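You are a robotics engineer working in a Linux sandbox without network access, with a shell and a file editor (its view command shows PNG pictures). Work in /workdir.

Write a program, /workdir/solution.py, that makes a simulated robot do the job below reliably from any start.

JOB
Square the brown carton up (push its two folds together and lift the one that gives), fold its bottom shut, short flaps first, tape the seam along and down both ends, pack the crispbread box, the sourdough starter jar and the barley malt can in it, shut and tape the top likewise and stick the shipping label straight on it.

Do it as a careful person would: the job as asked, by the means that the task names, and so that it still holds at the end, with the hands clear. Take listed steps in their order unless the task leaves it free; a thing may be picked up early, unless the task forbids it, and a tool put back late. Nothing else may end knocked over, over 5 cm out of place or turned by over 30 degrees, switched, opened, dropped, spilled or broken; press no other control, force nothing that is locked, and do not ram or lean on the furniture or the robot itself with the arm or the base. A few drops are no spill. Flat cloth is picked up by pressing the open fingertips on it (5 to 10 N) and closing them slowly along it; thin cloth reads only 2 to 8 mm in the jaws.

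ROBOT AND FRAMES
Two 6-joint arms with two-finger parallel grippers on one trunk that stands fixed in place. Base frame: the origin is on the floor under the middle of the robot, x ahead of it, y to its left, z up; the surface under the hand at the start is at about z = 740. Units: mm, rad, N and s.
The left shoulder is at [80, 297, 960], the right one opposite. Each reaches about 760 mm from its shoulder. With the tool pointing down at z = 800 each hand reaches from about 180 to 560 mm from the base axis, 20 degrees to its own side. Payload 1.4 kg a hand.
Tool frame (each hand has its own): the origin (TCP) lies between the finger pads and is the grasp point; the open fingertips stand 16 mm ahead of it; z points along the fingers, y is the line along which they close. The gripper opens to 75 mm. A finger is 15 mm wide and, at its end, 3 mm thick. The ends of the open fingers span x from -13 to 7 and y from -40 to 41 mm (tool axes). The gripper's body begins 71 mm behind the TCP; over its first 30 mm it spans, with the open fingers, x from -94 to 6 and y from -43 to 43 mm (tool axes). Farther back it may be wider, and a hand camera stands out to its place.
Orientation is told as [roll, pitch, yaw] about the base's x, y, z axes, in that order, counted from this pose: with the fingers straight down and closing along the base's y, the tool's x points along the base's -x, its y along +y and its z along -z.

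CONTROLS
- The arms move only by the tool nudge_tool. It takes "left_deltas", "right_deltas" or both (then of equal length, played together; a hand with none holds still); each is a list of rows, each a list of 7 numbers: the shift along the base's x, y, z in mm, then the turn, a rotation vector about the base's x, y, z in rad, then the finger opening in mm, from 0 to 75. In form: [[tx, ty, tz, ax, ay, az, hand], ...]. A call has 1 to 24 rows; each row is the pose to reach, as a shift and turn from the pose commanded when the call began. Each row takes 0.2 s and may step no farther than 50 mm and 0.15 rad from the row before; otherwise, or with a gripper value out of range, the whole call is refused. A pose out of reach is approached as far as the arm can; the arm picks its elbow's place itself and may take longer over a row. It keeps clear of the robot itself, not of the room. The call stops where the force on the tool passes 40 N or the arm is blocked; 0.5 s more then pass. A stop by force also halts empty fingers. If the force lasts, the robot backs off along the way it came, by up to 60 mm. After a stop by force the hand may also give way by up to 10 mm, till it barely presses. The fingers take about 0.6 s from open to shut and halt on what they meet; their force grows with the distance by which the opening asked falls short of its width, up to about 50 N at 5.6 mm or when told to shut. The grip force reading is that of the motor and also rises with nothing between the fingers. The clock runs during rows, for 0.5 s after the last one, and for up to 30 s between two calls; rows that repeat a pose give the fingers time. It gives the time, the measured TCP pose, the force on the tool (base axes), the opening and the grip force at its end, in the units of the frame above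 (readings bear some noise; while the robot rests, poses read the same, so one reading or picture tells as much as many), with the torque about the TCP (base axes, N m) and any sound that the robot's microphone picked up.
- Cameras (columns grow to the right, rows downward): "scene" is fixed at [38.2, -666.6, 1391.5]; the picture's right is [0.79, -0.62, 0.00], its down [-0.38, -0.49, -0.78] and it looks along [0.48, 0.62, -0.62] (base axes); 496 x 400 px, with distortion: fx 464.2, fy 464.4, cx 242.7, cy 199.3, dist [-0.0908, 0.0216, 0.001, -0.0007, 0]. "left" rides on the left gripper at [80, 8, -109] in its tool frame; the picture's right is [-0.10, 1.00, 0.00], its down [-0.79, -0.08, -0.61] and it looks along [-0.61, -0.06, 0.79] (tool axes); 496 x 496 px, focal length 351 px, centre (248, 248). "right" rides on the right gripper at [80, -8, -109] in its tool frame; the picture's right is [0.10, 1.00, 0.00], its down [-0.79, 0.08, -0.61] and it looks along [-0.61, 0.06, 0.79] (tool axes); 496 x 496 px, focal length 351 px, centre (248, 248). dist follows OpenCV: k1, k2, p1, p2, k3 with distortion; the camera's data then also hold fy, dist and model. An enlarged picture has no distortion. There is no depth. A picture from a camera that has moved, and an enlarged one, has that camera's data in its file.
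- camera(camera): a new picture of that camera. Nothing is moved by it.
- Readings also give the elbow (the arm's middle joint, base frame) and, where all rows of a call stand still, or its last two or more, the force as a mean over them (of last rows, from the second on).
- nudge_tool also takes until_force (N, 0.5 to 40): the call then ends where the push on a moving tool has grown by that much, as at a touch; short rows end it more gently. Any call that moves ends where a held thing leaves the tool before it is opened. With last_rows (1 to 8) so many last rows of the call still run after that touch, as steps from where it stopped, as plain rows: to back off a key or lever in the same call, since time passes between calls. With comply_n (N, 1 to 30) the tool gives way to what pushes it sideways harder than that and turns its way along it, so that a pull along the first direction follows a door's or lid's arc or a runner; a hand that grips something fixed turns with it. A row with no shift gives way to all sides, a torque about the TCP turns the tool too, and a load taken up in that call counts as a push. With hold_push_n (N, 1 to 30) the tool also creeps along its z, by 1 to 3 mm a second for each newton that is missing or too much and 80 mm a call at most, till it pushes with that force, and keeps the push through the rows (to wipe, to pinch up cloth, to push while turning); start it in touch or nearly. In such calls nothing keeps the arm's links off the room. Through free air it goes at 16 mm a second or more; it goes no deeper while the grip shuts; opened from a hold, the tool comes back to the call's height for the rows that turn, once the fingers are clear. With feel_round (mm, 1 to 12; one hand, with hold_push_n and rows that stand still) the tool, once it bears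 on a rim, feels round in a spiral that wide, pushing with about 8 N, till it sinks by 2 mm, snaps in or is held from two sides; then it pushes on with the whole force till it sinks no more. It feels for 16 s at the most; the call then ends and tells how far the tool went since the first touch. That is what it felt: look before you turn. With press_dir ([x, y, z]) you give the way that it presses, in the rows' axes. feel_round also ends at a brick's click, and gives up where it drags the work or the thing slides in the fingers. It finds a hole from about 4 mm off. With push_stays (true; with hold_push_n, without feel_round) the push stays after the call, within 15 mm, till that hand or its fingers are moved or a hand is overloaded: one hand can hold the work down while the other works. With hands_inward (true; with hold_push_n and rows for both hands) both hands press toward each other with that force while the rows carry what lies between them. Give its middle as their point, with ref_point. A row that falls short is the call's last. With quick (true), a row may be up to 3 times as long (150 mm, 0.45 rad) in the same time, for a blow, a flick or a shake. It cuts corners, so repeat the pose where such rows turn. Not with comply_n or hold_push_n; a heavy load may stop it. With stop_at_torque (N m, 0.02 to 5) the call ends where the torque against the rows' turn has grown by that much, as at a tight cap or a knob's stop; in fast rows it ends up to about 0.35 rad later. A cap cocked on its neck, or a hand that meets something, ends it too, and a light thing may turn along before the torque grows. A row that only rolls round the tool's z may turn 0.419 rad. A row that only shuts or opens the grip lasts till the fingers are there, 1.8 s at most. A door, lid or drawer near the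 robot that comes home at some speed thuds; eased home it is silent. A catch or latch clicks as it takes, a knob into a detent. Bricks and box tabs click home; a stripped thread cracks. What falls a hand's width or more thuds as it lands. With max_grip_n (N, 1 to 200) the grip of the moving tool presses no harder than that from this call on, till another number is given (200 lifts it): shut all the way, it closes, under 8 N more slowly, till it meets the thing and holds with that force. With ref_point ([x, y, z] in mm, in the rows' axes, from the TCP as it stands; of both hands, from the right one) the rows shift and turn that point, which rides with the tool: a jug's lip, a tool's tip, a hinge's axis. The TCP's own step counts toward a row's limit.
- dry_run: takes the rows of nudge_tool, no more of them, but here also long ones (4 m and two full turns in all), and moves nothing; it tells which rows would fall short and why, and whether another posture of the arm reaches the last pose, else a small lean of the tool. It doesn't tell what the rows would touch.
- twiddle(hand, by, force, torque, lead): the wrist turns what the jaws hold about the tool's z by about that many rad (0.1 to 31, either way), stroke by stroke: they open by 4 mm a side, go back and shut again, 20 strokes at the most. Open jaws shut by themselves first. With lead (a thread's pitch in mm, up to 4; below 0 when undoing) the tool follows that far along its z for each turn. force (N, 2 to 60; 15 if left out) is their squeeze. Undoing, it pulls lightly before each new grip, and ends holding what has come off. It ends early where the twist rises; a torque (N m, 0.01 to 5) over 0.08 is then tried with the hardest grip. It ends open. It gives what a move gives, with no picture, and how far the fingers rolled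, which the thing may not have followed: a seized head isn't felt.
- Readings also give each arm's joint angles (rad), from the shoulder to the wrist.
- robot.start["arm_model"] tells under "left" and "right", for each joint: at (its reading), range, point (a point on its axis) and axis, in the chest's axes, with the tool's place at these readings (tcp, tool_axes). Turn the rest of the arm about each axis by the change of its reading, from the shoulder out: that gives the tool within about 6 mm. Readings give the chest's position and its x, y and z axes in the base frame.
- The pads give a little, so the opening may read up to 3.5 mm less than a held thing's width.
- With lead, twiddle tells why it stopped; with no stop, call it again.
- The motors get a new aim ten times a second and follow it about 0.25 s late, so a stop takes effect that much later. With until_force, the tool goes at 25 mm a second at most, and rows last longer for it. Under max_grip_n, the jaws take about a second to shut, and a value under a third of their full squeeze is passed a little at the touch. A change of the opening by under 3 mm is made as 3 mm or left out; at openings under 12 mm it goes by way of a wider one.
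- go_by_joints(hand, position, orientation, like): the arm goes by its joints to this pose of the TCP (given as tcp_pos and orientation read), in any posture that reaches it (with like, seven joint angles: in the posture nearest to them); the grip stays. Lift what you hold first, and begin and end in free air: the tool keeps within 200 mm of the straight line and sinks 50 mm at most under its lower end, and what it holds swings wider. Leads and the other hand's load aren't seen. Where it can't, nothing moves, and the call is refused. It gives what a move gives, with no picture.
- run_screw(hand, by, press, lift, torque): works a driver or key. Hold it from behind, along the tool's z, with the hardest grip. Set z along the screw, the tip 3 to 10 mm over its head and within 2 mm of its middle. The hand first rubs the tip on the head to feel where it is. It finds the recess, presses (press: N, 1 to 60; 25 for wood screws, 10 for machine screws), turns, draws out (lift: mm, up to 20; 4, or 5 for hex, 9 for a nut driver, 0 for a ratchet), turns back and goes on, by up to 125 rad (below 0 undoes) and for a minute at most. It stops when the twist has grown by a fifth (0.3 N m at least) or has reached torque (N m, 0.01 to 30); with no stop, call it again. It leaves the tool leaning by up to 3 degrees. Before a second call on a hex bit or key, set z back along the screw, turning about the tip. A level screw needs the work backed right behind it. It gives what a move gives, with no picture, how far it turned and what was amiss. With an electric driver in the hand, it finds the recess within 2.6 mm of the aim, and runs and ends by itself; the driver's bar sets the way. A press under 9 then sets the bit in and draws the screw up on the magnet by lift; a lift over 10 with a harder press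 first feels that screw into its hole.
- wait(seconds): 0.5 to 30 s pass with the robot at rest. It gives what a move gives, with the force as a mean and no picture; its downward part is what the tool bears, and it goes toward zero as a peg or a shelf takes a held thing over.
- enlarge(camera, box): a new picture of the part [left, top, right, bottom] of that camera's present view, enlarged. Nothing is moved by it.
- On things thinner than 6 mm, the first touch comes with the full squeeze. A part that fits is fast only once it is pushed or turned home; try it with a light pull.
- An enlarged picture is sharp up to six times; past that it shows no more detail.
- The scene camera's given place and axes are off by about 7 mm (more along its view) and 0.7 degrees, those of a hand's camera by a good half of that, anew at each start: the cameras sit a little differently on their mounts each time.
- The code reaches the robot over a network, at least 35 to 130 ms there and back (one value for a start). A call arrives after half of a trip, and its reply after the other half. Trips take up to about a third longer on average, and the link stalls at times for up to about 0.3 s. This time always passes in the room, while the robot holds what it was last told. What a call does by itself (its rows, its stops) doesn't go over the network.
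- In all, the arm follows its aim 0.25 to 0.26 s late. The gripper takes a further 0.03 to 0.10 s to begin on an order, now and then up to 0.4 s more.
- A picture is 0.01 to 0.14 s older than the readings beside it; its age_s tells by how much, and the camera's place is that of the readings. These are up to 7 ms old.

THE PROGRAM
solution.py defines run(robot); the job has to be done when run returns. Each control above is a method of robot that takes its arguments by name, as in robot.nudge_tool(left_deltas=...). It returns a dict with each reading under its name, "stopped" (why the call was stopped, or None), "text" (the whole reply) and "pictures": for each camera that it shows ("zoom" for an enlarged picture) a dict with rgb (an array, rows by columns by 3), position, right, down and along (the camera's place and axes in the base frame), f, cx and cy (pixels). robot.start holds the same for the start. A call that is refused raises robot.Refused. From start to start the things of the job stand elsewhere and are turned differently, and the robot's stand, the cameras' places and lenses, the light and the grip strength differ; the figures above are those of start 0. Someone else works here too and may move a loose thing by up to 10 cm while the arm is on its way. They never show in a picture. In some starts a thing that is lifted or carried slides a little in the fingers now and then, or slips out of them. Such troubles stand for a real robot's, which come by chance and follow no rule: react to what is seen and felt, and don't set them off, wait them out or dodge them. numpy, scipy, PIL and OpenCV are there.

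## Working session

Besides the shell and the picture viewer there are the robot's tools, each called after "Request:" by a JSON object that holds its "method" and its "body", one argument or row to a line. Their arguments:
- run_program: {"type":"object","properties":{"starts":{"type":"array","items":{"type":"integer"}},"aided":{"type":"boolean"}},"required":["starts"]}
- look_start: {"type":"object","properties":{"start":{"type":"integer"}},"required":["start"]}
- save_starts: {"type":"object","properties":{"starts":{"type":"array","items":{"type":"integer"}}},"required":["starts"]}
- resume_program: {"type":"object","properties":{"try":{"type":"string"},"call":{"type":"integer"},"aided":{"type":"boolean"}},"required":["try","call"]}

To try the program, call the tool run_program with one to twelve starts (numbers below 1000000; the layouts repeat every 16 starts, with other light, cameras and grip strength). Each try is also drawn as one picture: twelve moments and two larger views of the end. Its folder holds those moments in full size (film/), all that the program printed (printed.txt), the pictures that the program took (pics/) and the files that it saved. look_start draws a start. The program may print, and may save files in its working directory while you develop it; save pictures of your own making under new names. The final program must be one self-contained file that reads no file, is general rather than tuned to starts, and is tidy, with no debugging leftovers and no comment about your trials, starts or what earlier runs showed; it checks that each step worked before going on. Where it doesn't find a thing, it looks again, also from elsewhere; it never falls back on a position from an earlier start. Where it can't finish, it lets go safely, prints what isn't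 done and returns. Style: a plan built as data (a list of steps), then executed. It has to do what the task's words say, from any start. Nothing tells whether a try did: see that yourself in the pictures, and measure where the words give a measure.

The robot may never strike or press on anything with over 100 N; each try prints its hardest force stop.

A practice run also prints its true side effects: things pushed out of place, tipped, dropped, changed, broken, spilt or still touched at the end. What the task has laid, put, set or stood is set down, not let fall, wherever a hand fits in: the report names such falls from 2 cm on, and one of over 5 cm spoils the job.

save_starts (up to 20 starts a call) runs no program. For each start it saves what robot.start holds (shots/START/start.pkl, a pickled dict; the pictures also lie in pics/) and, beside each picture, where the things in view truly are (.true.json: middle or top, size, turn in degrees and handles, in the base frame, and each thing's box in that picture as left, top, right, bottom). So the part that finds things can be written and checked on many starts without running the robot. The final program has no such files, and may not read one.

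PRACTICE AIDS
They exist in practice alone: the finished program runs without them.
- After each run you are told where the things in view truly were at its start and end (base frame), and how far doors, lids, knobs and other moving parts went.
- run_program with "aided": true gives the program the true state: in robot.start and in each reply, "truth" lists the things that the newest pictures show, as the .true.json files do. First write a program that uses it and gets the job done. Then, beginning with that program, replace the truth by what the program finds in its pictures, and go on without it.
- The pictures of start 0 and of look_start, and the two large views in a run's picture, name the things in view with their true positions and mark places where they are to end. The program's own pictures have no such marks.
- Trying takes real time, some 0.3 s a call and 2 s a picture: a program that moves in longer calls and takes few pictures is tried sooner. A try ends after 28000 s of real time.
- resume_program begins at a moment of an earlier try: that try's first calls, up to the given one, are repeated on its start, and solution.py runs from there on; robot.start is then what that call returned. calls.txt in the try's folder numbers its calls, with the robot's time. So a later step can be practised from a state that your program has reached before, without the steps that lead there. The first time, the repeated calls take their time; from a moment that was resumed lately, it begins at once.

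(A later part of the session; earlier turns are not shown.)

View /workdir/tmp/a.png

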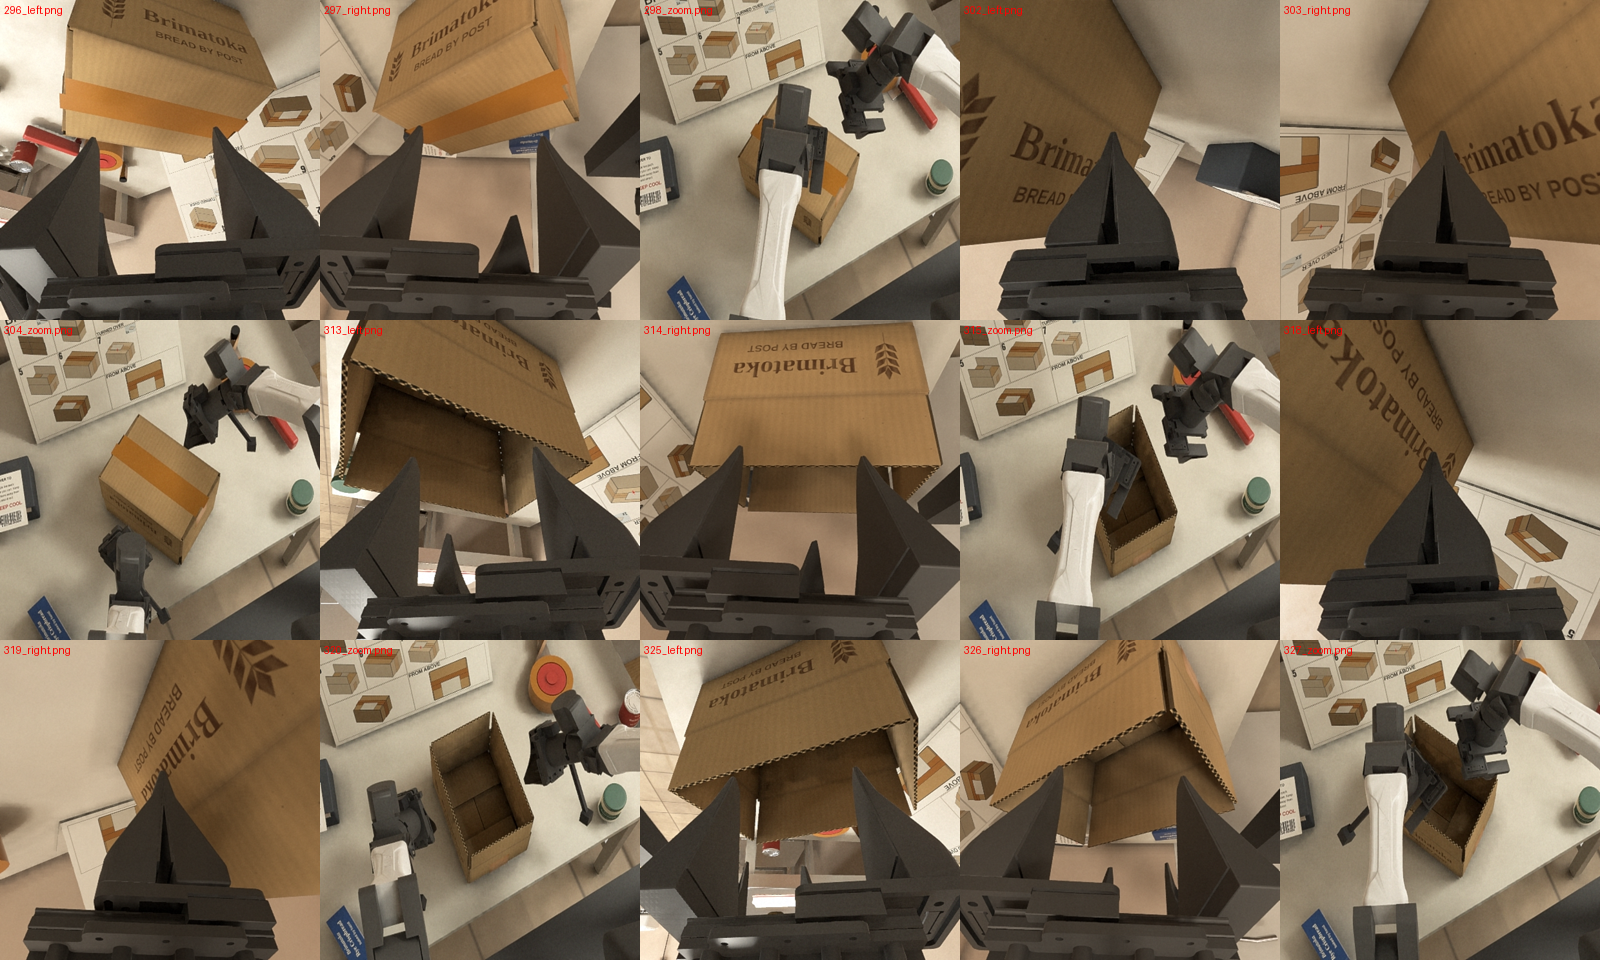

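Request:
{"method": "run_program", "body": {
  "starts": [137,138,142,145,146,151,154,157,161,167]
}}

```text
start 137: the program ran to its end; ended at 1081 s after 591 calls; force stops 0; side effects: none; picture: runs/123_start137/film.png
truly, at the start (base frame, mm): crispbread box middle [437.0, 249.0, 773.0], turned 18.0 degrees; brown carton inside top [450.0, 75.0, 818.0], turned -90.0 degrees; sourdough starter jar middle [375.0, -225.0, 776.0], turned 55.0 degrees; barley malt can middle [377.0, -396.0, 775.0], turned -156.0 degrees; shipping label middle [570.0, 345.0, 815.0], turned -90.0 degrees; brown carton left bottom flap middle [410.0, 110.0, 748.0], turned to 0.0 degrees (shut 90.0, open 0.0); brown carton front bottom flap middle [406.0, 75.0, 742.0], turned to 0.0 degrees (shut 90.0, open 0.0); brown carton back bottom flap middle [406.0, -75.0, 751.0], turned to 0.0 degrees (shut 90.0, open 0.0); brown carton left wall middle [495.0, 110.0, 748.0], turned to 2.0 degrees (shut 90.0, open 0.0); brown carton back wall middle [495.0, -75.0, 751.0], turned to 178.0 degrees (shut 90.0, open 0.0); brown carton right wall middle [495.0, -110.0, 744.0], turned to 2.0 degrees (shut 90.0, open 0.0); brown carton left top flap middle [580.0, 110.0, 748.0], turned to 0.0 degrees (shut 90.0, open 0.0); brown carton front top flap middle [584.0, 75.0, 742.0], turned to 0.0 degrees (shut 90.0, open 0.0); brown carton back top flap middle [584.0, -75.0, 751.0], turned to 0.0 degrees (shut 90.0, open 0.0); label feeder middle [596.0, 345.0, 777.0], turned -90.0 degrees
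truly, at the end (base frame, mm): brown carton middle [409.0, 100.0, 792.0], turned 32.0 degrees; shipping label middle [436.0, 60.0, 845.0], turned -59.0 degrees; bakery door lever middle [189.0, 586.0, 1021.0], turned to -0.0 degrees (shut 0.0, open 40.0); brown carton front top flap middle [429.0, 68.0, 843.0], turned to 90.2 degrees (shut 90.0, open 0.0); brown carton left wall middle [358.0, -23.0, 792.0], turned to 87.5 degrees (shut 90.0, open 0.0); brown carton left top flap middle [389.0, -1.0, 836.0], turned to 94.7 degrees (shut 90.0, open 0.0); brown carton right top flap middle [516.0, 75.0, 839.0], turned to 89.9 degrees (shut 90.0, open 0.0); label feeder middle [596.0, 345.0, 777.0], turned -90.0 degrees; brown carton back top flap middle [476.0, 6.0, 843.0], turned to 90.1 degrees (shut 90.0, open 0.0); brown carton right wall middle [547.0, 96.0, 792.0], turned to 87.5 degrees (shut 90.0, open 0.0); bakery door middle [-100.0, 586.0, 999.0], turned to 0.0 degrees (shut 0.0, open 100.0); brown carton back wall middle [496.0, -26.0, 792.0], turned to 92.5 degrees (shut 90.0, open 0.0)
truly, parts that move: brown carton left bottom flap turns from 90 (shut) to 0 (open) degrees: 0 at the start, 0 to 172 on the way, 91.9 at the end; brown carton front bottom flap turns from 90 (shut) to 0 (open) degrees: 0 at the start, -1.5 to 90.5 on the way, 90 at the end; brown carton back bottom flap turns from 90 (shut) to 0 (open) degrees: 0 at the start, -1.5 to 90.5 on the way, 90 at the end; brown carton left wall turns from 90 (shut) to 0 (open) degrees: 2 at the start, 2 to 135 on the way, 87.5 at the end; brown carton back wall turns from 90 (shut) to 0 (open) degrees: 178 at the start, 45 to 178 on the way, 92.5 at the end; brown carton right wall turns from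 90 (shut) to 0 (open) degrees: 2 at the start, 2 to 135 on the way, 87.5 at the end; brown carton left top flap turns from 90 (shut) to 0 (open) degrees: 0 at the start, 0 to 172 on the way, 94.7 at the end; brown carton front top flap turns from 90 (shut) to 0 (open) degrees: 0 at the start, -0.6 to 90.4 on the way, 90.2 at the end
The carton is packed, taped and labelled.

start 138: the program ran to its end; ended at 1057 s after 588 calls; force stops 0; side effects: none; picture: runs/123_start138/film.png
truly, at the start (base frame, mm): brown carton middle [497.0, 163.0, 742.0], turned 6.0 degrees; crispbread box middle [433.0, 344.0, 773.0], turned 110.0 degrees; brown carton inside top [501.0, 119.0, 818.0], turned 6.0 degrees; sourdough starter jar middle [494.0, -193.0, 776.0], turned 125.0 degrees; barley malt can middle [506.0, -285.0, 775.0], turned -123.0 degrees; shipping label middle [620.0, 385.0, 815.0], turned -89.0 degrees; brown carton left top flap middle [454.0, 244.0, 748.0], turned to 0.0 degrees (shut 90.0, open 0.0); brown carton left wall middle [462.0, 160.0, 748.0], turned to 2.0 degrees (shut 90.0, open 0.0); brown carton front top flap middle [488.0, 252.0, 742.0], turned to 0.0 degrees (shut 90.0, open 0.0); brown carton left bottom flap middle [470.0, 75.0, 748.0], turned to 0.0 degrees (shut 90.0, open 0.0); brown carton front bottom flap middle [506.0, 75.0, 742.0], turned to 0.0 degrees (shut 90.0, open 0.0); bakery door lever middle [239.0, 636.0, 1021.0], turned to -0.0 degrees (shut 0.0, open 40.0); brown carton back top flap middle [637.0, 267.0, 751.0], turned to 0.0 degrees (shut 90.0, open 0.0); brown carton back wall middle [646.0, 178.0, 751.0], turned to 178.0 degrees (shut 90.0, open 0.0); label feeder middle [646.0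, 385.0, 777.0], turned -89.0 degrees; brown carton back bottom flap middle [655.0, 90.0, 751.0], turned to 0.0 degrees (shut 90.0, open 0.0)
truly, at the end (base frame, mm): brown carton middle [412.0, 96.0, 792.0], turned 32.0 degrees; shipping label middle [435.0, 63.0, 845.0], turned -57.0 degrees; bakery door lever middle [239.0, 636.0, 1021.0], turned to -0.0 degrees (shut 0.0, open 40.0); brown carton front top flap middle [432.0, 64.0, 843.0], turned to 90.2 degrees (shut 90.0, open 0.0); brown carton left wall middle [360.0, -27.0, 792.0], turned to 87.5 degrees (shut 90.0, open 0.0); brown carton left top flap middle [391.0, -5.0, 836.0], turned to 94.0 degrees (shut 90.0, open 0.0); brown carton front bottom flap middle [432.0, 64.0, 742.0], turned to 90.0 degrees (shut 90.0, open 0.0); brown carton right top flap middle [518.0, 70.0, 839.0], turned to 89.9 degrees (shut 90.0, open 0.0); bakery door middle [-50.0, 636.0, 999.0], turned to 0.0 degrees (shut 0.0, open 100.0); brown carton back top flap middle [478.0, 2.0, 843.0], turned to 90.0 degrees (shut 90.0, open 0.0); brown carton right wall middle [550.0, 92.0, 792.0], turned to 87.5 degrees (shut 90.0, open 0.0); brown carton back wall middle [498.0, -31.0, 792.0], turned to 92.5 degrees (shut 90.0, open 0.0)
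truly, parts that move: brown carton left top flap turns from 90 (shut) to 0 (open) degrees: 0 at the start, -0.2 to 172 on the way, 94 at the end; brown carton left wall turns from 90 (shut) to 0 (open) degrees: 2 at the start, 2 to 135 on the way, 87.5 at the end; brown carton front top flap turns from 90 (shut) to 0 (open) degrees: 0 at the start, -1.9 to 90.3 on the way, 90.2 at the end; brown carton left bottom flap turns from 90 (shut) to 0 (open) degrees: 0 at the start, 0 to 172 on the way, 91.4 at the end; brown carton front bottom flap turns from 90 (shut) to 0 (open) degrees: 0 at the start, -1.5 to 90.5 on the way, 90 at the end; bakery door lever turns from 0 (shut) to 40 (open) degrees: -0 at the start, -0 to -0 on the way, -0 at the end; brown carton back top flap turns from 90 (shut) to 0 (open) degrees: 0 at the start, -0.5 to 90.3 on the way, 90 at the end; brown carton back wall turns from 90 (shut) to 0 (open) degrees: 178 at the start, 45 to 178 on the way, 92.5 at the end
The carton is packed, taped and labelled.

start 142: the program ran to its end; ended at 1061 s after 583 calls; force stops 0; side effects: none; picture: runs/123_start142/film.png
truly, at the start (base frame, mm): brown carton middle [458.0, -85.0, 742.0], turned -20.0 degrees; crispbread box middle [396.0, 181.0, 773.0], turned -168.0 degrees; brown carton inside top [443.0, -127.0, 818.0], turned -20.0 degrees; sourdough starter jar middle [423.0, -490.0, 776.0], turned -91.0 degrees; barley malt can middle [426.0, -266.0, 775.0], turned 50.0 degrees; shipping label middle [610.0, 327.0, 815.0], turned -98.0 degrees; brown carton left bottom flap middle [396.0, -153.0, 748.0], turned to 0.0 degrees (shut 90.0, open 0.0); brown carton left top flap middle [454.0, 7.0, 748.0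], turned to 0.0 degrees (shut 90.0, open 0.0); brown carton left wall middle [425.0, -73.0, 748.0], turned to 2.0 degrees (shut 90.0, open 0.0); brown carton front bottom flap middle [428.0, -168.0, 742.0], turned to 0.0 degrees (shut 90.0, open 0.0); brown carton front top flap middle [488.0, -1.0, 742.0], turned to 0.0 degrees (shut 90.0, open 0.0); brown carton back bottom flap middle [569.0, -219.0, 751.0], turned to 0.0 degrees (shut 90.0, open 0.0); brown carton back wall middle [599.0, -136.0, 751.0], turned to 178.0 degrees (shut 90.0, open 0.0); brown carton back top flap middle [629.0, -52.0, 751.0], turned to 0.0 degrees (shut 90.0, open 0.0)
truly, at the end (base frame, mm): brown carton middle [411.0, 98.0, 792.0], turned 32.0 degrees; shipping label middle [440.0, 64.0, 845.0], turned -59.0 degrees; bakery door lever middle [189.0, 536.0, 1021.0], turned to -0.0 degrees (shut 0.0, open 40.0); brown carton front top flap middle [431.0, 66.0, 843.0], turned to 90.2 degrees (shut 90.0, open 0.0); brown carton left wall middle [361.0, -25.0, 792.0], turned to 87.5 degrees (shut 90.0, open 0.0); brown carton left top flap middle [392.0, -3.0, 836.0], turned to 94.1 degrees (shut 90.0, open 0.0); bakery door middle [-100.0, 536.0, 999.0], turned to 0.0 degrees (shut 0.0, open 100.0); brown carton right top flap middle [518.0, 74.0, 839.0], turned to 89.9 degrees (shut 90.0, open 0.0); brown carton back top flap middle [478.0, 4.0, 843.0], turned to 90.0 degrees (shut 90.0, open 0.0); brown carton right wall middle [549.0, 95.0, 792.0], turned to 87.5 degrees (shut 90.0, open 0.0); brown carton back wall middle [499.0, -28.0, 792.0], turned to 92.5 degrees (shut 90.0, open 0.0); label feeder middle [636.0, 324.0, 777.0], turned -98.0 degrees
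truly, parts that move: brown carton left bottom flap turns from 90 (shut) to 0 (open) degrees: 0 at the start, -0.1 to 172 on the way, 99.2 at the end; brown carton left top flap turns from 90 (shut) to 0 (open) degrees: 0 at the start, 0 to 172 on the way, 94.1 at the end; brown carton left wall turns from 90 (shut) to 0 (open) degrees: 2 at the start, 2 to 135 on the way, 87.5 at the end; brown carton front bottom flap turns from 90 (shut) to 0 (open) degrees: 0 at the start, -0.8 to 90.7 on the way, 90 at the end; brown carton front top flap turns from 90 (shut) to 0 (open) degrees: 0 at the start, -1.4 to 90.4 on the way, 90.2 at the end; brown carton back bottom flap turns from 90 (shut) to 0 (open) degrees: 0 at the start, -0.4 to 90.7 on the way, 90 at the end; brown carton back wall turns from 90 (shut) to 0 (open) degrees: 178 at the start, 45 to 178 on the way, 92.5 at the end; brown carton back top flap turns from 90 (shut) to 0 (open) degrees: 0 at the start, -1.2 to 90.3 on the way, 90 at the end
The carton is packed, taped and labelled.

start 145: the program ran to its end; ended at 998 s after 546 calls; force stops 0; side effects: none; picture: runs/123_start145/film.png
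truly, at the start (base frame, mm): crispbread box middle [357.0, 365.0, 773.0], turned -40.0 degrees; brown carton inside top [420.0, 162.0, 818.0], turned -115.0 degrees; sourdough starter jar middle [366.0, -210.0, 776.0], turned 36.0 degrees; barley malt can middle [324.0, -418.0, 775.0], turned -119.0 degrees; shipping label middle [572.0, 384.0, 815.0], turned -74.0 degrees; brown carton left bottom flap middle [398.0, 211.0, 748.0], turned to 0.0 degrees (shut 90.0, open 0.0); brown carton right bottom flap middle [306.0, 11.0, 744.0], turned to -0.0 degrees (shut 90.0, open 0.0); brown carton front bottom flap middle [380.0, 180.0, 742.0], turned to 0.0 degrees (shut 90.0, open 0.0); brown carton back bottom flap middle [317.0, 44.0, 751.0], turned to 0.0 degrees (shut 90.0, open 0.0); brown carton right wall middle [383.0, -25.0, 744.0], turned to 2.0 degrees (shut 90.0, open 0.0); brown carton back wall middle [398.0, 7.0, 751.0], turned to 178.0 degrees (shut 90.0, open 0.0); brown carton left wall middle [475.0, 175.0, 748.0], turned to 2.0 degrees (shut 90.0, open 0.0); brown carton right top flap middle [460.0, -60.0, 744.0], turned to -0.0 degrees (shut 90.0, open 0.0); brown carton back top flap middle [479.0, -30.0, 751.0], turned to 0.0 degrees (shut 90.0, open 0.0); brown carton left top flap middle [552.0, 140.0, 748.0], turned to 0.0 degrees (shut 90.0, open 0.0); brown carton front top flap middle [541.0, 106.0, 742.0], turned to 0.0 degrees (shut 90.0, open 0.0)
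truly, at the end (base frame, mm): brown carton middle [408.0, 97.0, 792.0], turned 32.0 degrees; shipping label middle [435.0, 65.0, 845.0], turned -58.0 degrees; brown carton front top flap middle [428.0, 65.0, 843.0], turned to 90.2 degrees (shut 90.0, open 0.0); brown carton left wall middle [357.0, -25.0, 792.0], turned to 87.4 degrees (shut 90.0, open 0.0); brown carton left top flap middle [388.0, -4.0, 836.0], turned to 94.0 degrees (shut 90.0, open 0.0); brown carton right top flap middle [515.0, 71.0, 839.0], turned to 89.9 degrees (shut 90.0, open 0.0); label feeder middle [597.0, 391.0, 777.0], turned -74.0 degrees; brown carton back top flap middle [475.0, 3.0, 843.0], turned to 90.0 degrees (shut 90.0, open 0.0); brown carton right wall middle [547.0, 93.0, 792.0], turned to 87.4 degrees (shut 90.0, open 0.0); brown carton back wall middle [495.0, -30.0, 792.0], turned to 92.6 degrees (shut 90.0, open 0.0); red tape gun middle [607.0, -312.0, 769.0], turned -7.0 degrees
truly, parts that move: brown carton left bottom flap turns from 90 (shut) to 0 (open) degrees: 0 at the start, 0 to 172 on the way, 91.5 at the end; brown carton right bottom flap turns from 90 (shut) to 0 (open) degrees: -0 at the start, -0 to 172 on the way, 89.7 at the end; brown carton front bottom flap turns from 90 (shut) to 0 (open) degrees: 0 at the start, -1.5 to 90.5 on the way, 90 at the end; brown carton back bottom flap turns from 90 (shut) to 0 (open) degrees: 0 at the start, -1.5 to 90.4 on the way, 90 at the end; brown carton right wall turns from 90 (shut) to 0 (open) degrees: 2 at the start, 2 to 132.6 on the way, 87.4 at the end; brown carton back wall turns from 90 (shut) to 0 (open) degrees: 178 at the start, 47.4 to 178 on the way, 92.6 at the end; brown carton left wall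 turns from 90 (shut) to 0 (open) degrees: 2 at the start, 2 to 132.6 on the way, 87.4 at the end; brown carton right top flap turns from 90 (shut) to 0 (open) degrees: -0 at the start, -0.7 to 105.8 on the way, 89.9 at the end
The carton is packed, taped and labelled.

start 146: the program ran to its end; ended at 1050 s after 580 calls; force stops 0; side effects: none; picture: runs/123_start146/film.png
truly, at the start (base frame, mm): crispbread box middle [320.0, 154.0, 773.0], turned -69.0 degrees; brown carton inside top [438.0, 63.0, 818.0], turned -100.0 degrees; sourdough starter jar middle [389.0, -239.0, 776.0], turned 127.0 degrees; barley malt can middle [314.0, -438.0, 775.0], turned -77.0 degrees; shipping label middle [560.0, 319.0, 815.0], turned -61.0 degrees; brown carton left bottom flap middle [404.0, 105.0, 748.0], turned to 0.0 degrees (shut 90.0, open 0.0); brown carton front bottom flap middle [395.0, 71.0, 742.0], turned to 0.0 degrees (shut 90.0, open 0.0); brown carton left wall middle [488.0, 91.0, 748.0], turned to 2.0 degrees (shut 90.0, open 0.0); brown carton back bottom flap middle [370.0, -77.0, 751.0], turned to 0.0 degrees (shut 90.0, open 0.0); brown carton right bottom flap middle [368.0, -112.0, 744.0], turned to -0.0 degrees (shut 90.0, open 0.0); brown carton back wall middle [457.0, -92.0, 751.0], turned to 178.0 degrees (shut 90.0, open 0.0); brown carton left top flap middle [572.0, 76.0, 748.0], turned to 0.0 degrees (shut 90.0, open 0.0); brown carton front top flap middle [570.0, 41.0, 742.0], turned to 0.0 degrees (shut 90.0, open 0.0); brown carton back top flap middle [545.0, -107.0, 751.0], turned to 0.0 degrees (shut 90.0, open 0.0); label feeder middle [583.0, 331.0, 777.0], turned -61.0 degrees; bakery door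 lever middle [139.0, 536.0, 1021.0], turned to -0.0 degrees (shut 0.0, open 40.0)
truly, at the end (base frame, mm): brown carton middle [410.0, 99.0, 792.0], turned 31.0 degrees; shipping label middle [434.0, 63.0, 845.0], turned -59.0 degrees; bakery door lever middle [139.0, 536.0, 1021.0], turned to -0.0 degrees (shut 0.0, open 40.0); brown carton front top flap middle [430.0, 67.0, 843.0], turned to 90.2 degrees (shut 90.0, open 0.0); brown carton left wall middle [357.0, -23.0, 792.0], turned to 87.5 degrees (shut 90.0, open 0.0); brown carton left top flap middle [388.0, -1.0, 836.0], turned to 94.4 degrees (shut 90.0, open 0.0); brown carton right top flap middle [516.0, 72.0, 839.0], turned to 89.9 degrees (shut 90.0, open 0.0); label feeder middle [583.0, 331.0, 777.0], turned -61.0 degrees; brown carton back top flap middle [475.0, 4.0, 843.0], turned to 90.0 degrees (shut 90.0, open 0.0); brown carton right wall middle [548.0, 93.0, 792.0], turned to 87.5 degrees (shut 90.0, open 0.0); brown carton back wall middle [495.0, -29.0, 792.0], turned to 92.5 degrees (shut 90.0, open 0.0); bakery door middle [-150.0, 536.0, 999.0], turned to 0.0 degrees (shut 0.0, open 100.0)
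truly, parts that move: brown carton left bottom flap turns from 90 (shut) to 0 (open) degrees: 0 at the start, 0 to 172 on the way, 91.5 at the end; brown carton front bottom flap turns from 90 (shut) to 0 (open) degrees: 0 at the start, -1.5 to 90.5 on the way, 90 at the end; brown carton left wall turns from 90 (shut) to 0 (open) degrees: 2 at the start, 2 to 135 on the way, 87.5 at the end; brown carton back bottom flap turns from 90 (shut) to 0 (open) degrees: 0 at the start, -1.5 to 90.4 on the way, 90 at the end; brown carton right bottom flap turns from 90 (shut) to 0 (open) degrees: -0 at the start, -0 to 172 on the way, 89.7 at the end; brown carton back wall turns from 90 (shut) to 0 (open) degrees: 178 at the start, 45 to 178 on the way, 92.5 at the end; brown carton left top flap turns from 90 (shut) to 0 (open) degrees: 0 at the start, 0 to 172 on the way, 94.4 at the end; brown carton front top flap turns from 90 (shut) to 0 (open) degrees: 0 at the start, -1.1 to 90.4 on the way, 90.2 at the end
The carton is packed, taped and labelled.

start 151: the program ran to its end; ended at 1138 s after 601 calls; force stops 0; side effects: none; picture: runs/123_start151/film.png
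truly, at the start (base frame, mm): brown carton middle [449.0, 8.0, 742.0], turned -75.0 degrees; crispbread box middle [383.0, 222.0, 773.0], turned -56.0 degrees; brown carton inside top [406.0, -4.0, 818.0], turned -75.0 degrees; sourdough starter jar middle [379.0, -444.0, 776.0], turned -20.0 degrees; barley malt can middle [421.0, -314.0, 775.0], turned 77.0 degrees; shipping label middle [620.0, 209.0, 815.0], turned -93.0 degrees; brown carton back bottom flap middle [402.0, -160.0, 751.0], turned to 0.0 degrees (shut 90.0, open 0.0); brown carton front bottom flap middle [364.0, -15.0, 742.0], turned to 0.0 degrees (shut 90.0, open 0.0); brown carton left bottom flap middle [358.0, 20.0, 748.0], turned to 0.0 degrees (shut 90.0, open 0.0); brown carton back wall middle [488.0, -137.0, 751.0], turned to 178.0 degrees (shut 90.0, open 0.0); brown carton left wall middle [440.0, 42.0, 748.0], turned to 2.0 degrees (shut 90.0, open 0.0); brown carton back top flap middle [574.0, -115.0, 751.0], turned to 0.0 degrees (shut 90.0, open 0.0); brown carton front top flap middle [535.0, 30.0, 742.0], turned to 0.0 degrees (shut 90.0, open 0.0); brown carton left top flap middle [523.0, 63.0, 748.0], turned to 0.0 degrees (shut 90.0, open 0.0)
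truly, at the end (base frame, mm): brown carton middle [420.0, 99.0, 792.0], turned 34.0 degrees; shipping label middle [446.0, 66.0, 845.0], turned -56.0 degrees; bakery door lever middle [188.0, 536.0, 1021.0], turned to -0.0 degrees (shut 0.0, open 40.0); brown carton front top flap middle [441.0, 67.0, 843.0], turned to 90.2 degrees (shut 90.0, open 0.0); brown carton left wall middle [372.0, -25.0, 792.0], turned to 87.5 degrees (shut 90.0, open 0.0); brown carton left top flap middle [402.0, -3.0, 836.0], turned to 94.9 degrees (shut 90.0, open 0.0); bakery door middle [-100.0, 536.0, 999.0], turned to 0.0 degrees (shut 0.0, open 100.0); brown carton right top flap middle [527.0, 76.0, 839.0], turned to 89.9 degrees (shut 90.0, open 0.0); brown carton back top flap middle [489.0, 6.0, 843.0], turned to 90.0 degrees (shut 90.0, open 0.0); brown carton right wall middle [558.0, 98.0, 792.0], turned to 87.5 degrees (shut 90.0, open 0.0); brown carton back wall middle [510.0, -26.0, 792.0], turned to 92.5 degrees (shut 90.0, open 0.0)
truly, parts that move: brown carton back bottom flap turns from 90 (shut) to 0 (open) degrees: 0 at the start, -1.5 to 90.7 on the way, 90 at the end; brown carton front bottom flap turns from 90 (shut) to 0 (open) degrees: 0 at the start, -1.5 to 90.7 on the way, 90 at the end; brown carton left bottom flap turns from 90 (shut) to 0 (open) degrees: 0 at the start, 0 to 172 on the way, 99.1 at the end; brown carton back wall turns from 90 (shut) to 0 (open) degrees: 178 at the start, 45 to 178 on the way, 92.5 at the end; brown carton left wall turns from 90 (shut) to 0 (open) degrees: 2 at the start, 2 to 135 on the way, 87.5 at the end; brown carton back top flap turns from 90 (shut) to 0 (open) degrees: 0 at the start, -6.4 to 90.3 on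 the way, 90 at the end; brown carton front top flap turns from 90 (shut) to 0 (open) degrees: 0 at the start, -0.8 to 90.4 on the way, 90.2 at the end; brown carton left top flap turns from 90 (shut) to 0 (open) degrees: 0 at the start, 0 to 172 on the way, 94.9 at the end
Could not pack the can: the barley malt can does not go down.
The carton is packed, taped and labelled.

start 154: the program ran to its end; ended at 1062 s after 587 calls; force stops 0; side effects: none; picture: runs/123_start154/film.png
truly, at the start (base frame, mm): brown carton middle [497.0, 164.0, 742.0], turned 6.0 degrees; crispbread box middle [433.0, 345.0, 773.0], turned 110.0 degrees; brown carton inside top [501.0, 119.0, 818.0], turned 6.0 degrees; sourdough starter jar middle [494.0, -192.0, 776.0], turned 125.0 degrees; barley malt can middle [506.0, -285.0, 775.0], turned -123.0 degrees; shipping label middle [620.0, 385.0, 815.0], turned -89.0 degrees; bakery door lever middle [238.0, 636.0, 1021.0], turned to -0.0 degrees (shut 0.0, open 40.0); bakery door middle [-50.0, 636.0, 999.0], turned to 0.0 degrees (shut 0.0, open 100.0); brown carton left top flap middle [454.0, 245.0, 748.0], turned to 0.0 degrees (shut 90.0, open 0.0)
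truly, at the end (base frame, mm): brown carton middle [407.0, 95.0, 792.0], turned 32.0 degrees; shipping label middle [431.0, 59.0, 845.0], turned -59.0 degrees; brown carton front top flap middle [427.0, 62.0, 843.0], turned to 90.2 degrees (shut 90.0, open 0.0); brown carton left wall middle [355.0, -28.0, 792.0], turned to 87.4 degrees (shut 90.0, open 0.0); brown carton left top flap middle [386.0, -6.0, 836.0], turned to 94.5 degrees (shut 90.0, open 0.0); brown carton front bottom flap middle [427.0, 62.0, 742.0], turned to 90.0 degrees (shut 90.0, open 0.0); brown carton right top flap middle [513.0, 69.0, 839.0], turned to 89.9 degrees (shut 90.0, open 0.0); bakery door middle [-50.0, 636.0, 999.0], turned to 0.0 degrees (shut 0.0, open 100.0); brown carton back top flap middle [473.0, 0.0, 843.0], turned to 90.1 degrees (shut 90.0, open 0.0); brown carton right wall middle [545.0, 90.0, 792.0], turned to 87.4 degrees (shut 90.0, open 0.0); brown carton back wall middle [493.0, -32.0, 792.0], turned to 92.6 degrees (shut 90.0, open 0.0)
truly, parts that move: bakery door lever turns from 0 (shut) to 40 (open) degrees: -0 at the start, -0 to -0 on the way, -0 at the end; bakery door turns from 0 (shut) to 100 (open) degrees: 0 at the start, 0 to 0 on the way, 0 at the end; brown carton left top flap turns from 90 (shut) to 0 (open) degrees: 0 at the start, -0.2 to 172 on the way, 94.5 at the end; brown carton front top flap turns from 90 (shut) to 0 (open) degrees: 0 at the start, -2 to 90.3 on the way, 90.2 at the end; brown carton left wall turns from 90 (shut) to 0 (open) degrees: 2 at the start, 2 to 135 on the way, 87.4 at the end; brown carton left bottom flap turns from 90 (shut) to 0 (open) degrees: 0 at the start, 0 to 172 on the way, 90.9 at the end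; brown carton front bottom flap turns from 90 (shut) to 0 (open) degrees: 0 at the start, -0.5 to 90.4 on the way, 90 at the end; brown carton back top flap turns from 90 (shut) to 0 (open) degrees: 0 at the start, -1.4 to 90.3 on the way, 90.1 at the end
The carton is packed, taped and labelled.

start 157: the program ran to its end; ended at 1258 s after 722 calls; force stops 0; side effects: none; picture: runs/123_start157/film.png
truly, at the start (base frame, mm): brown carton middle [389.0, 123.0, 742.0], turned -76.0 degrees; crispbread box middle [329.0, 316.0, 773.0], turned 159.0 degrees; brown carton inside top [345.0, 113.0, 818.0], turned -76.0 degrees; sourdough starter jar middle [301.0, -286.0, 776.0], turned -79.0 degrees; barley malt can middle [341.0, -203.0, 775.0], turned -29.0 degrees; shipping label middle [489.0, 364.0, 815.0], turned -119.0 degrees; brown carton back bottom flap middle [339.0, -44.0, 751.0], turned to 0.0 degrees (shut 90.0, open 0.0); label feeder middle [511.0, 352.0, 777.0], turned -119.0 degrees; brown carton left wall middle [380.0, 157.0, 748.0], turned to 2.0 degrees (shut 90.0, open 0.0); brown carton back wall middle [425.0, -22.0, 751.0], turned to 178.0 degrees (shut 90.0, open 0.0); brown carton left top flap middle [463.0, 178.0, 748.0], turned to 0.0 degrees (shut 90.0, open 0.0); brown carton right wall middle [434.0, -56.0, 744.0], turned to 2.0 degrees (shut 90.0, open 0.0); brown carton front bottom flap middle [303.0, 102.0, 742.0], turned to 0.0 degrees (shut 90.0, open 0.0); brown carton left bottom flap middle [298.0, 137.0, 748.0], turned to 0.0 degrees (shut 90.0, open 0.0); brown carton front top flap middle [475.0, 145.0, 742.0], turned to 0.0 degrees (shut 90.0, open 0.0); brown carton back top flap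 middle [511.0, 0.0, 751.0], turned to 0.0 degrees (shut 90.0, open 0.0)
truly, at the end (base frame, mm): brown carton middle [410.0, 101.0, 792.0], turned 30.0 degrees; shipping label middle [440.0, 66.0, 845.0], turned -59.0 degrees; red tape gun middle [395.0, -142.0, 769.0], turned 6.0 degrees; label feeder middle [512.0, 352.0, 777.0], turned -119.0 degrees; brown carton front top flap middle [430.0, 68.0, 843.0], turned to 90.2 degrees (shut 90.0, open 0.0); bakery door lever middle [88.0, 636.0, 1021.0], turned to -0.0 degrees (shut 0.0, open 40.0); brown carton left wall middle [355.0, -21.0, 792.0], turned to 87.5 degrees (shut 90.0, open 0.0); brown carton left top flap middle [387.0, 0.0, 836.0], turned to 94.4 degrees (shut 90.0, open 0.0); brown carton right top flap middle [516.0, 71.0, 839.0], turned to 89.9 degrees (shut 90.0, open 0.0); brown carton back top flap middle [474.0, 4.0, 843.0], turned to 90.0 degrees (shut 90.0, open 0.0); brown carton right wall middle [548.0, 92.0, 792.0], turned to 87.5 degrees (shut 90.0, open 0.0); brown carton back wall middle [493.0, -29.0, 792.0], turned to 92.5 degrees (shut 90.0, open 0.0)
truly, parts that move: brown carton back bottom flap turns from 90 (shut) to 0 (open) degrees: 0 at the start, -1.5 to 90.4 on the way, 90 at the end; brown carton left wall turns from 90 (shut) to 0 (open) degrees: 2 at the start, 2 to 135 on the way, 87.5 at the end; brown carton back wall turns from 90 (shut) to 0 (open) degrees: 178 at the start, 45 to 178 on the way, 92.5 at the end; brown carton left top flap turns from 90 (shut) to 0 (open) degrees: 0 at the start, 0 to 172 on the way, 94.4 at the end; brown carton right wall turns from 90 (shut) to 0 (open) degrees: 2 at the start, 2 to 135 on the way, 87.5 at the end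; brown carton front bottom flap turns from 90 (shut) to 0 (open) degrees: 0 at the start, -1.5 to 90.5 on the way, 90 at the end; brown carton left bottom flap turns from 90 (shut) to 0 (open) degrees: 0 at the start, 0 to 172 on the way, 91.2 at the end; brown carton front top flap turns from 90 (shut) to 0 (open) degrees: 0 at the start, -2.8 to 90.4 on the way, 90.2 at the end
Could not put the tape gun back after the top: stopped in row 15 (right hand): the held thing left the tool.
Could not put the tape gun back after the top: the fingers have missed the tape gun.
Could not put the tape gun back after the top: the arms cannot go that way.
Could not put the tape gun back after the top: the fingers have missed the tape gun.
Not done: put the tape gun back after the top

start 161: the program ran to its end; ended at 1045 s after 581 calls; force stops 0; side effects: none; picture: runs/123_start161/film.png
truly, at the start (base frame, mm): brown carton middle [461.0, 143.0, 742.0], turned -115.0 degrees; crispbread box middle [357.0, 364.0, 773.0], turned -40.0 degrees; brown carton inside top [420.0, 162.0, 818.0], turned -115.0 degrees; sourdough starter jar middle [366.0, -210.0, 776.0], turned 36.0 degrees; barley malt can middle [324.0, -418.0, 775.0], turned -119.0 degrees; shipping label middle [573.0, 384.0, 815.0], turned -74.0 degrees; brown carton right bottom flap middle [306.0, 11.0, 744.0], turned to -0.0 degrees (shut 90.0, open 0.0); brown carton back bottom flap middle [317.0, 44.0, 751.0], turned to 0.0 degrees (shut 90.0, open 0.0); brown carton left bottom flap middle [398.0, 211.0, 748.0], turned to 0.0 degrees (shut 90.0, open 0.0); brown carton front bottom flap middle [380.0, 180.0, 742.0], turned to 0.0 degrees (shut 90.0, open 0.0);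 brown carton back wall middle [398.0, 7.0, 751.0], turned to 178.0 degrees (shut 90.0, open 0.0); brown carton left wall middle [475.0, 175.0, 748.0], turned to 2.0 degrees (shut 90.0, open 0.0); brown carton back top flap middle [479.0, -30.0, 751.0], turned to 0.0 degrees (shut 90.0, open 0.0); brown carton left top flap middle [552.0, 139.0, 748.0], turned to 0.0 degrees (shut 90.0, open 0.0); brown carton front top flap middle [541.0, 106.0, 742.0], turned to 0.0 degrees (shut 90.0, open 0.0); label feeder middle [598.0, 391.0, 777.0], turned -74.0 degrees
truly, at the end (base frame, mm): brown carton middle [411.0, 105.0, 792.0], turned 33.0 degrees; shipping label middle [439.0, 74.0, 845.0], turned -57.0 degrees; bakery door lever middle [139.0, 636.0, 1021.0], turned to -0.0 degrees (shut 0.0, open 40.0); brown carton front top flap middle [432.0, 73.0, 843.0], turned to 90.2 degrees (shut 90.0, open 0.0); brown carton left wall middle [362.0, -19.0, 792.0], turned to 87.5 degrees (shut 90.0, open 0.0); brown carton left top flap middle [393.0, 3.0, 837.0], turned to 93.3 degrees (shut 90.0, open 0.0); brown carton right top flap middle [518.0, 81.0, 839.0], turned to 89.9 degrees (shut 90.0, open 0.0); brown carton back top flap middle [479.0, 12.0, 843.0], turned to 90.0 degrees (shut 90.0, open 0.0); label feeder middle [598.0, 391.0, 777.0], turned -74.0 degrees; brown carton right wall middle [549.0, 103.0, 792.0], turned to 87.5 degrees (shut 90.0, open 0.0); brown carton back wall middle [500.0, -20.0, 792.0], turned to 92.5 degrees (shut 90.0, open 0.0); red tape gun middle [609.0, -315.0, 769.0], turned -7.0 degrees
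truly, parts that move: brown carton right bottom flap turns from 90 (shut) to 0 (open) degrees: -0 at the start, -0 to 172 on the way, 89.7 at the end; brown carton back bottom flap turns from 90 (shut) to 0 (open) degrees: 0 at the start, -1.5 to 90.7 on the way, 90 at the end; brown carton left bottom flap turns from 90 (shut) to 0 (open) degrees: 0 at the start, 0 to 172 on the way, 99.3 at the end; brown carton front bottom flap turns from 90 (shut) to 0 (open) degrees: 0 at the start, -1.5 to 90.7 on the way, 90 at the end; brown carton back wall turns from 90 (shut) to 0 (open) degrees: 178 at the start, 45 to 178 on the way, 92.5 at the end; brown carton left wall turns from 90 (shut) to 0 (open) degrees: 2 at the start, 2 to 135 on the way, 87.5 at the end; brown carton back top flap turns from 90 (shut) to 0 (open) degrees: 0 at the start, -1.5 to 90.3 on the way, 90 at the end; brown carton left top flap turns from 90 (shut) to 0 (open) degrees: 0 at the start, 0 to 172 on the way, 93.3 at the end
Could not put the tape gun back after the top: stopped in row 6 (right hand): the held thing left the tool.
The carton is packed, taped and labelled.

start 167: the program ran to its end; ended at 1024 s after 574 calls; force stops 0; side effects: none; picture: runs/123_start167/film.png
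truly, at the start (base frame, mm): brown carton middle [449.0, 8.0, 742.0], turned -75.0 degrees; crispbread box middle [383.0, 222.0, 773.0], turned -56.0 degrees; brown carton inside top [406.0, -4.0, 818.0], turned -75.0 degrees; sourdough starter jar middle [379.0, -444.0, 776.0], turned -20.0 degrees; barley malt can middle [421.0, -314.0, 775.0], turned 77.0 degrees; shipping label middle [620.0, 209.0, 815.0], turned -93.0 degrees; brown carton back bottom flap middle [402.0, -160.0, 751.0], turned to 0.0 degrees (shut 90.0, open 0.0); brown carton left bottom flap middle [358.0, 20.0, 748.0], turned to 0.0 degrees (shut 90.0, open 0.0); brown carton right bottom flap middle [415.0, -193.0, 744.0], turned to -0.0 degrees (shut 90.0, open 0.0); brown carton front bottom flap middle [364.0, -15.0, 742.0], turned to 0.0 degrees (shut 90.0, open 0.0); brown carton left wall middle [440.0, 42.0, 748.0], turned to 2.0 degrees (shut 90.0, open 0.0); brown carton back wall middle [488.0, -137.0, 751.0], turned to 178.0 degrees (shut 90.0, open 0.0); brown carton right wall middle [497.0, -171.0, 744.0], turned to 2.0 degrees (shut 90.0, open 0.0); brown carton left top flap middle [523.0, 63.0, 748.0], turned to 0.0 degrees (shut 90.0, open 0.0); brown carton back top flap middle [574.0, -115.0, 751.0], turned to 0.0 degrees (shut 90.0, open 0.0); brown carton front top flap middle [535.0, 30.0, 742.0], turned to 0.0 degrees (shut 90.0, open 0.0)
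truly, at the end (base frame, mm): brown carton middle [410.0, 98.0, 792.0], turned 31.0 degrees; shipping label middle [436.0, 61.0, 845.0], turned -59.0 degrees; brown carton front top flap middle [430.0, 66.0, 843.0], turned to 90.2 degrees (shut 90.0, open 0.0); brown carton left wall middle [357.0, -24.0, 792.0], turned to 87.5 degrees (shut 90.0, open 0.0); brown carton left top flap middle [389.0, -3.0, 836.0], turned to 94.2 degrees (shut 90.0, open 0.0); bakery door middle [-100.0, 536.0, 999.0], turned to 0.0 degrees (shut 0.0, open 100.0); brown carton right top flap middle [517.0, 71.0, 839.0], turned to 89.9 degrees (shut 90.0, open 0.0); brown carton back top flap middle [476.0, 3.0, 843.0], turned to 90.0 degrees (shut 90.0, open 0.0); brown carton right wall middle [549.0, 92.0, 792.0], turned to 87.5 degrees (shut 90.0, open 0.0); brown carton back wall middle [495.0, -30.0, 792.0], turned to 92.5 degrees (shut 90.0, open 0.0)
truly, parts that move: brown carton back bottom flap turns from 90 (shut) to 0 (open) degrees: 0 at the start, 0 to 90.4 on the way, 90 at the end; brown carton left bottom flap turns from 90 (shut) to 0 (open) degrees: 0 at the start, 0 to 172 on the way, 91.2 at the end; brown carton right bottom flap turns from 90 (shut) to 0 (open) degrees: -0 at the start, -0 to 172 on the way, 89.7 at the end; brown carton front bottom flap turns from 90 (shut) to 0 (open) degrees: 0 at the start, -0.5 to 90.4 on the way, 90 at the end; brown carton left wall turns from 90 (shut) to 0 (open) degrees: 2 at the start, 2 to 135 on the way, 87.5 at the end; brown carton back wall turns from 90 (shut) to 0 (open) degrees: 178 at the start, 45 to 178 on the way, 92.5 at the end; brown carton right wall turns from 90 (shut) to 0 (open) degrees: 2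 at the start, 2 to 135 on the way, 87.5 at the end; brown carton left top flap turns from 90 (shut) to 0 (open) degrees: 0 at the start, 0 to 172 on the way, 94.2 at the end
Could not fetch the tape gun for the top: stopped in row 1 (right hand): the held thing left the tool.
The carton is packed, taped and labelled.
```

```bash
cd /workdir
for s in 157 161 167 151; do echo == $s; grep -n -v "nudge_tool$\|camera$\|enlarge$" runs/123_start$s/calls.txt | cut -c1-200 | head -20; done; ls runs/123_start157; ls runs/123_start157/pics | grep png | sort -n | tail -75 | tr '\n' ' '
```

```text
== 157
534:534 946.8 s go_by_joints
535:535 947.7 s go_by_joints
572:572 1001.9 s go_by_joints
599:599 1036.9 s go_by_joints
632:632 1074.8 s go_by_joints
== 161
386:386 700.5 s go_by_joints
387:387 701.2 s go_by_joints
485:485 869.0 s go_by_joints
486:486 869.7 s go_by_joints
== 167
409:409 726.8 s go_by_joints
410:410 727.6 s go_by_joints
== 151
calls.txt
film
film.png
pics
printed.txt
solution.py
490_zoom.png 494_right.png 495_zoom.png 501_right.png 502_zoom.png 509_left.png 510_right.png 511_zoom.png 523_right.png 524_zoom.png 525_right.png 526_zoom.png 570_left.png 571_right.png 572_zoom.png 591_left.png 592_right.png 593_zoom.png 595_left.png 596_right.png 597_zoom.png 604_right.png 605_zoom.png 629_left.png 630_right.png 631_zoom.png 638_right.png 639_zoom.png 656_left.png 657_right.png 658_zoom.png 666_right.png 667_zoom.png 690_left.png 691_right.png 692_zoom.png 694_left.png 695_right.png 696_zoom.png 697_zoom.png 699_left.png 700_right.png 701_zoom.png 702_left.png 703_right.png 704_zoom.png 707_left.png 708_right.png 709_zoom.png 715_left.png 716_right.png 717_zoom.png 721_left.png 722_zoom.png 728_left.png 729_zoom.png 731_left.png 732_zoom.png 744_left.png 745_right.png 746_zoom.png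 747_left.png 748_right.png 749_zoom.png 753_left.png 754_zoom.png 766_left.png 767_right.png 768_zoom.png 769_left.png 770_right.png 771_zoom.png 778_left.png 779_right.png 780_zoom.png 
```

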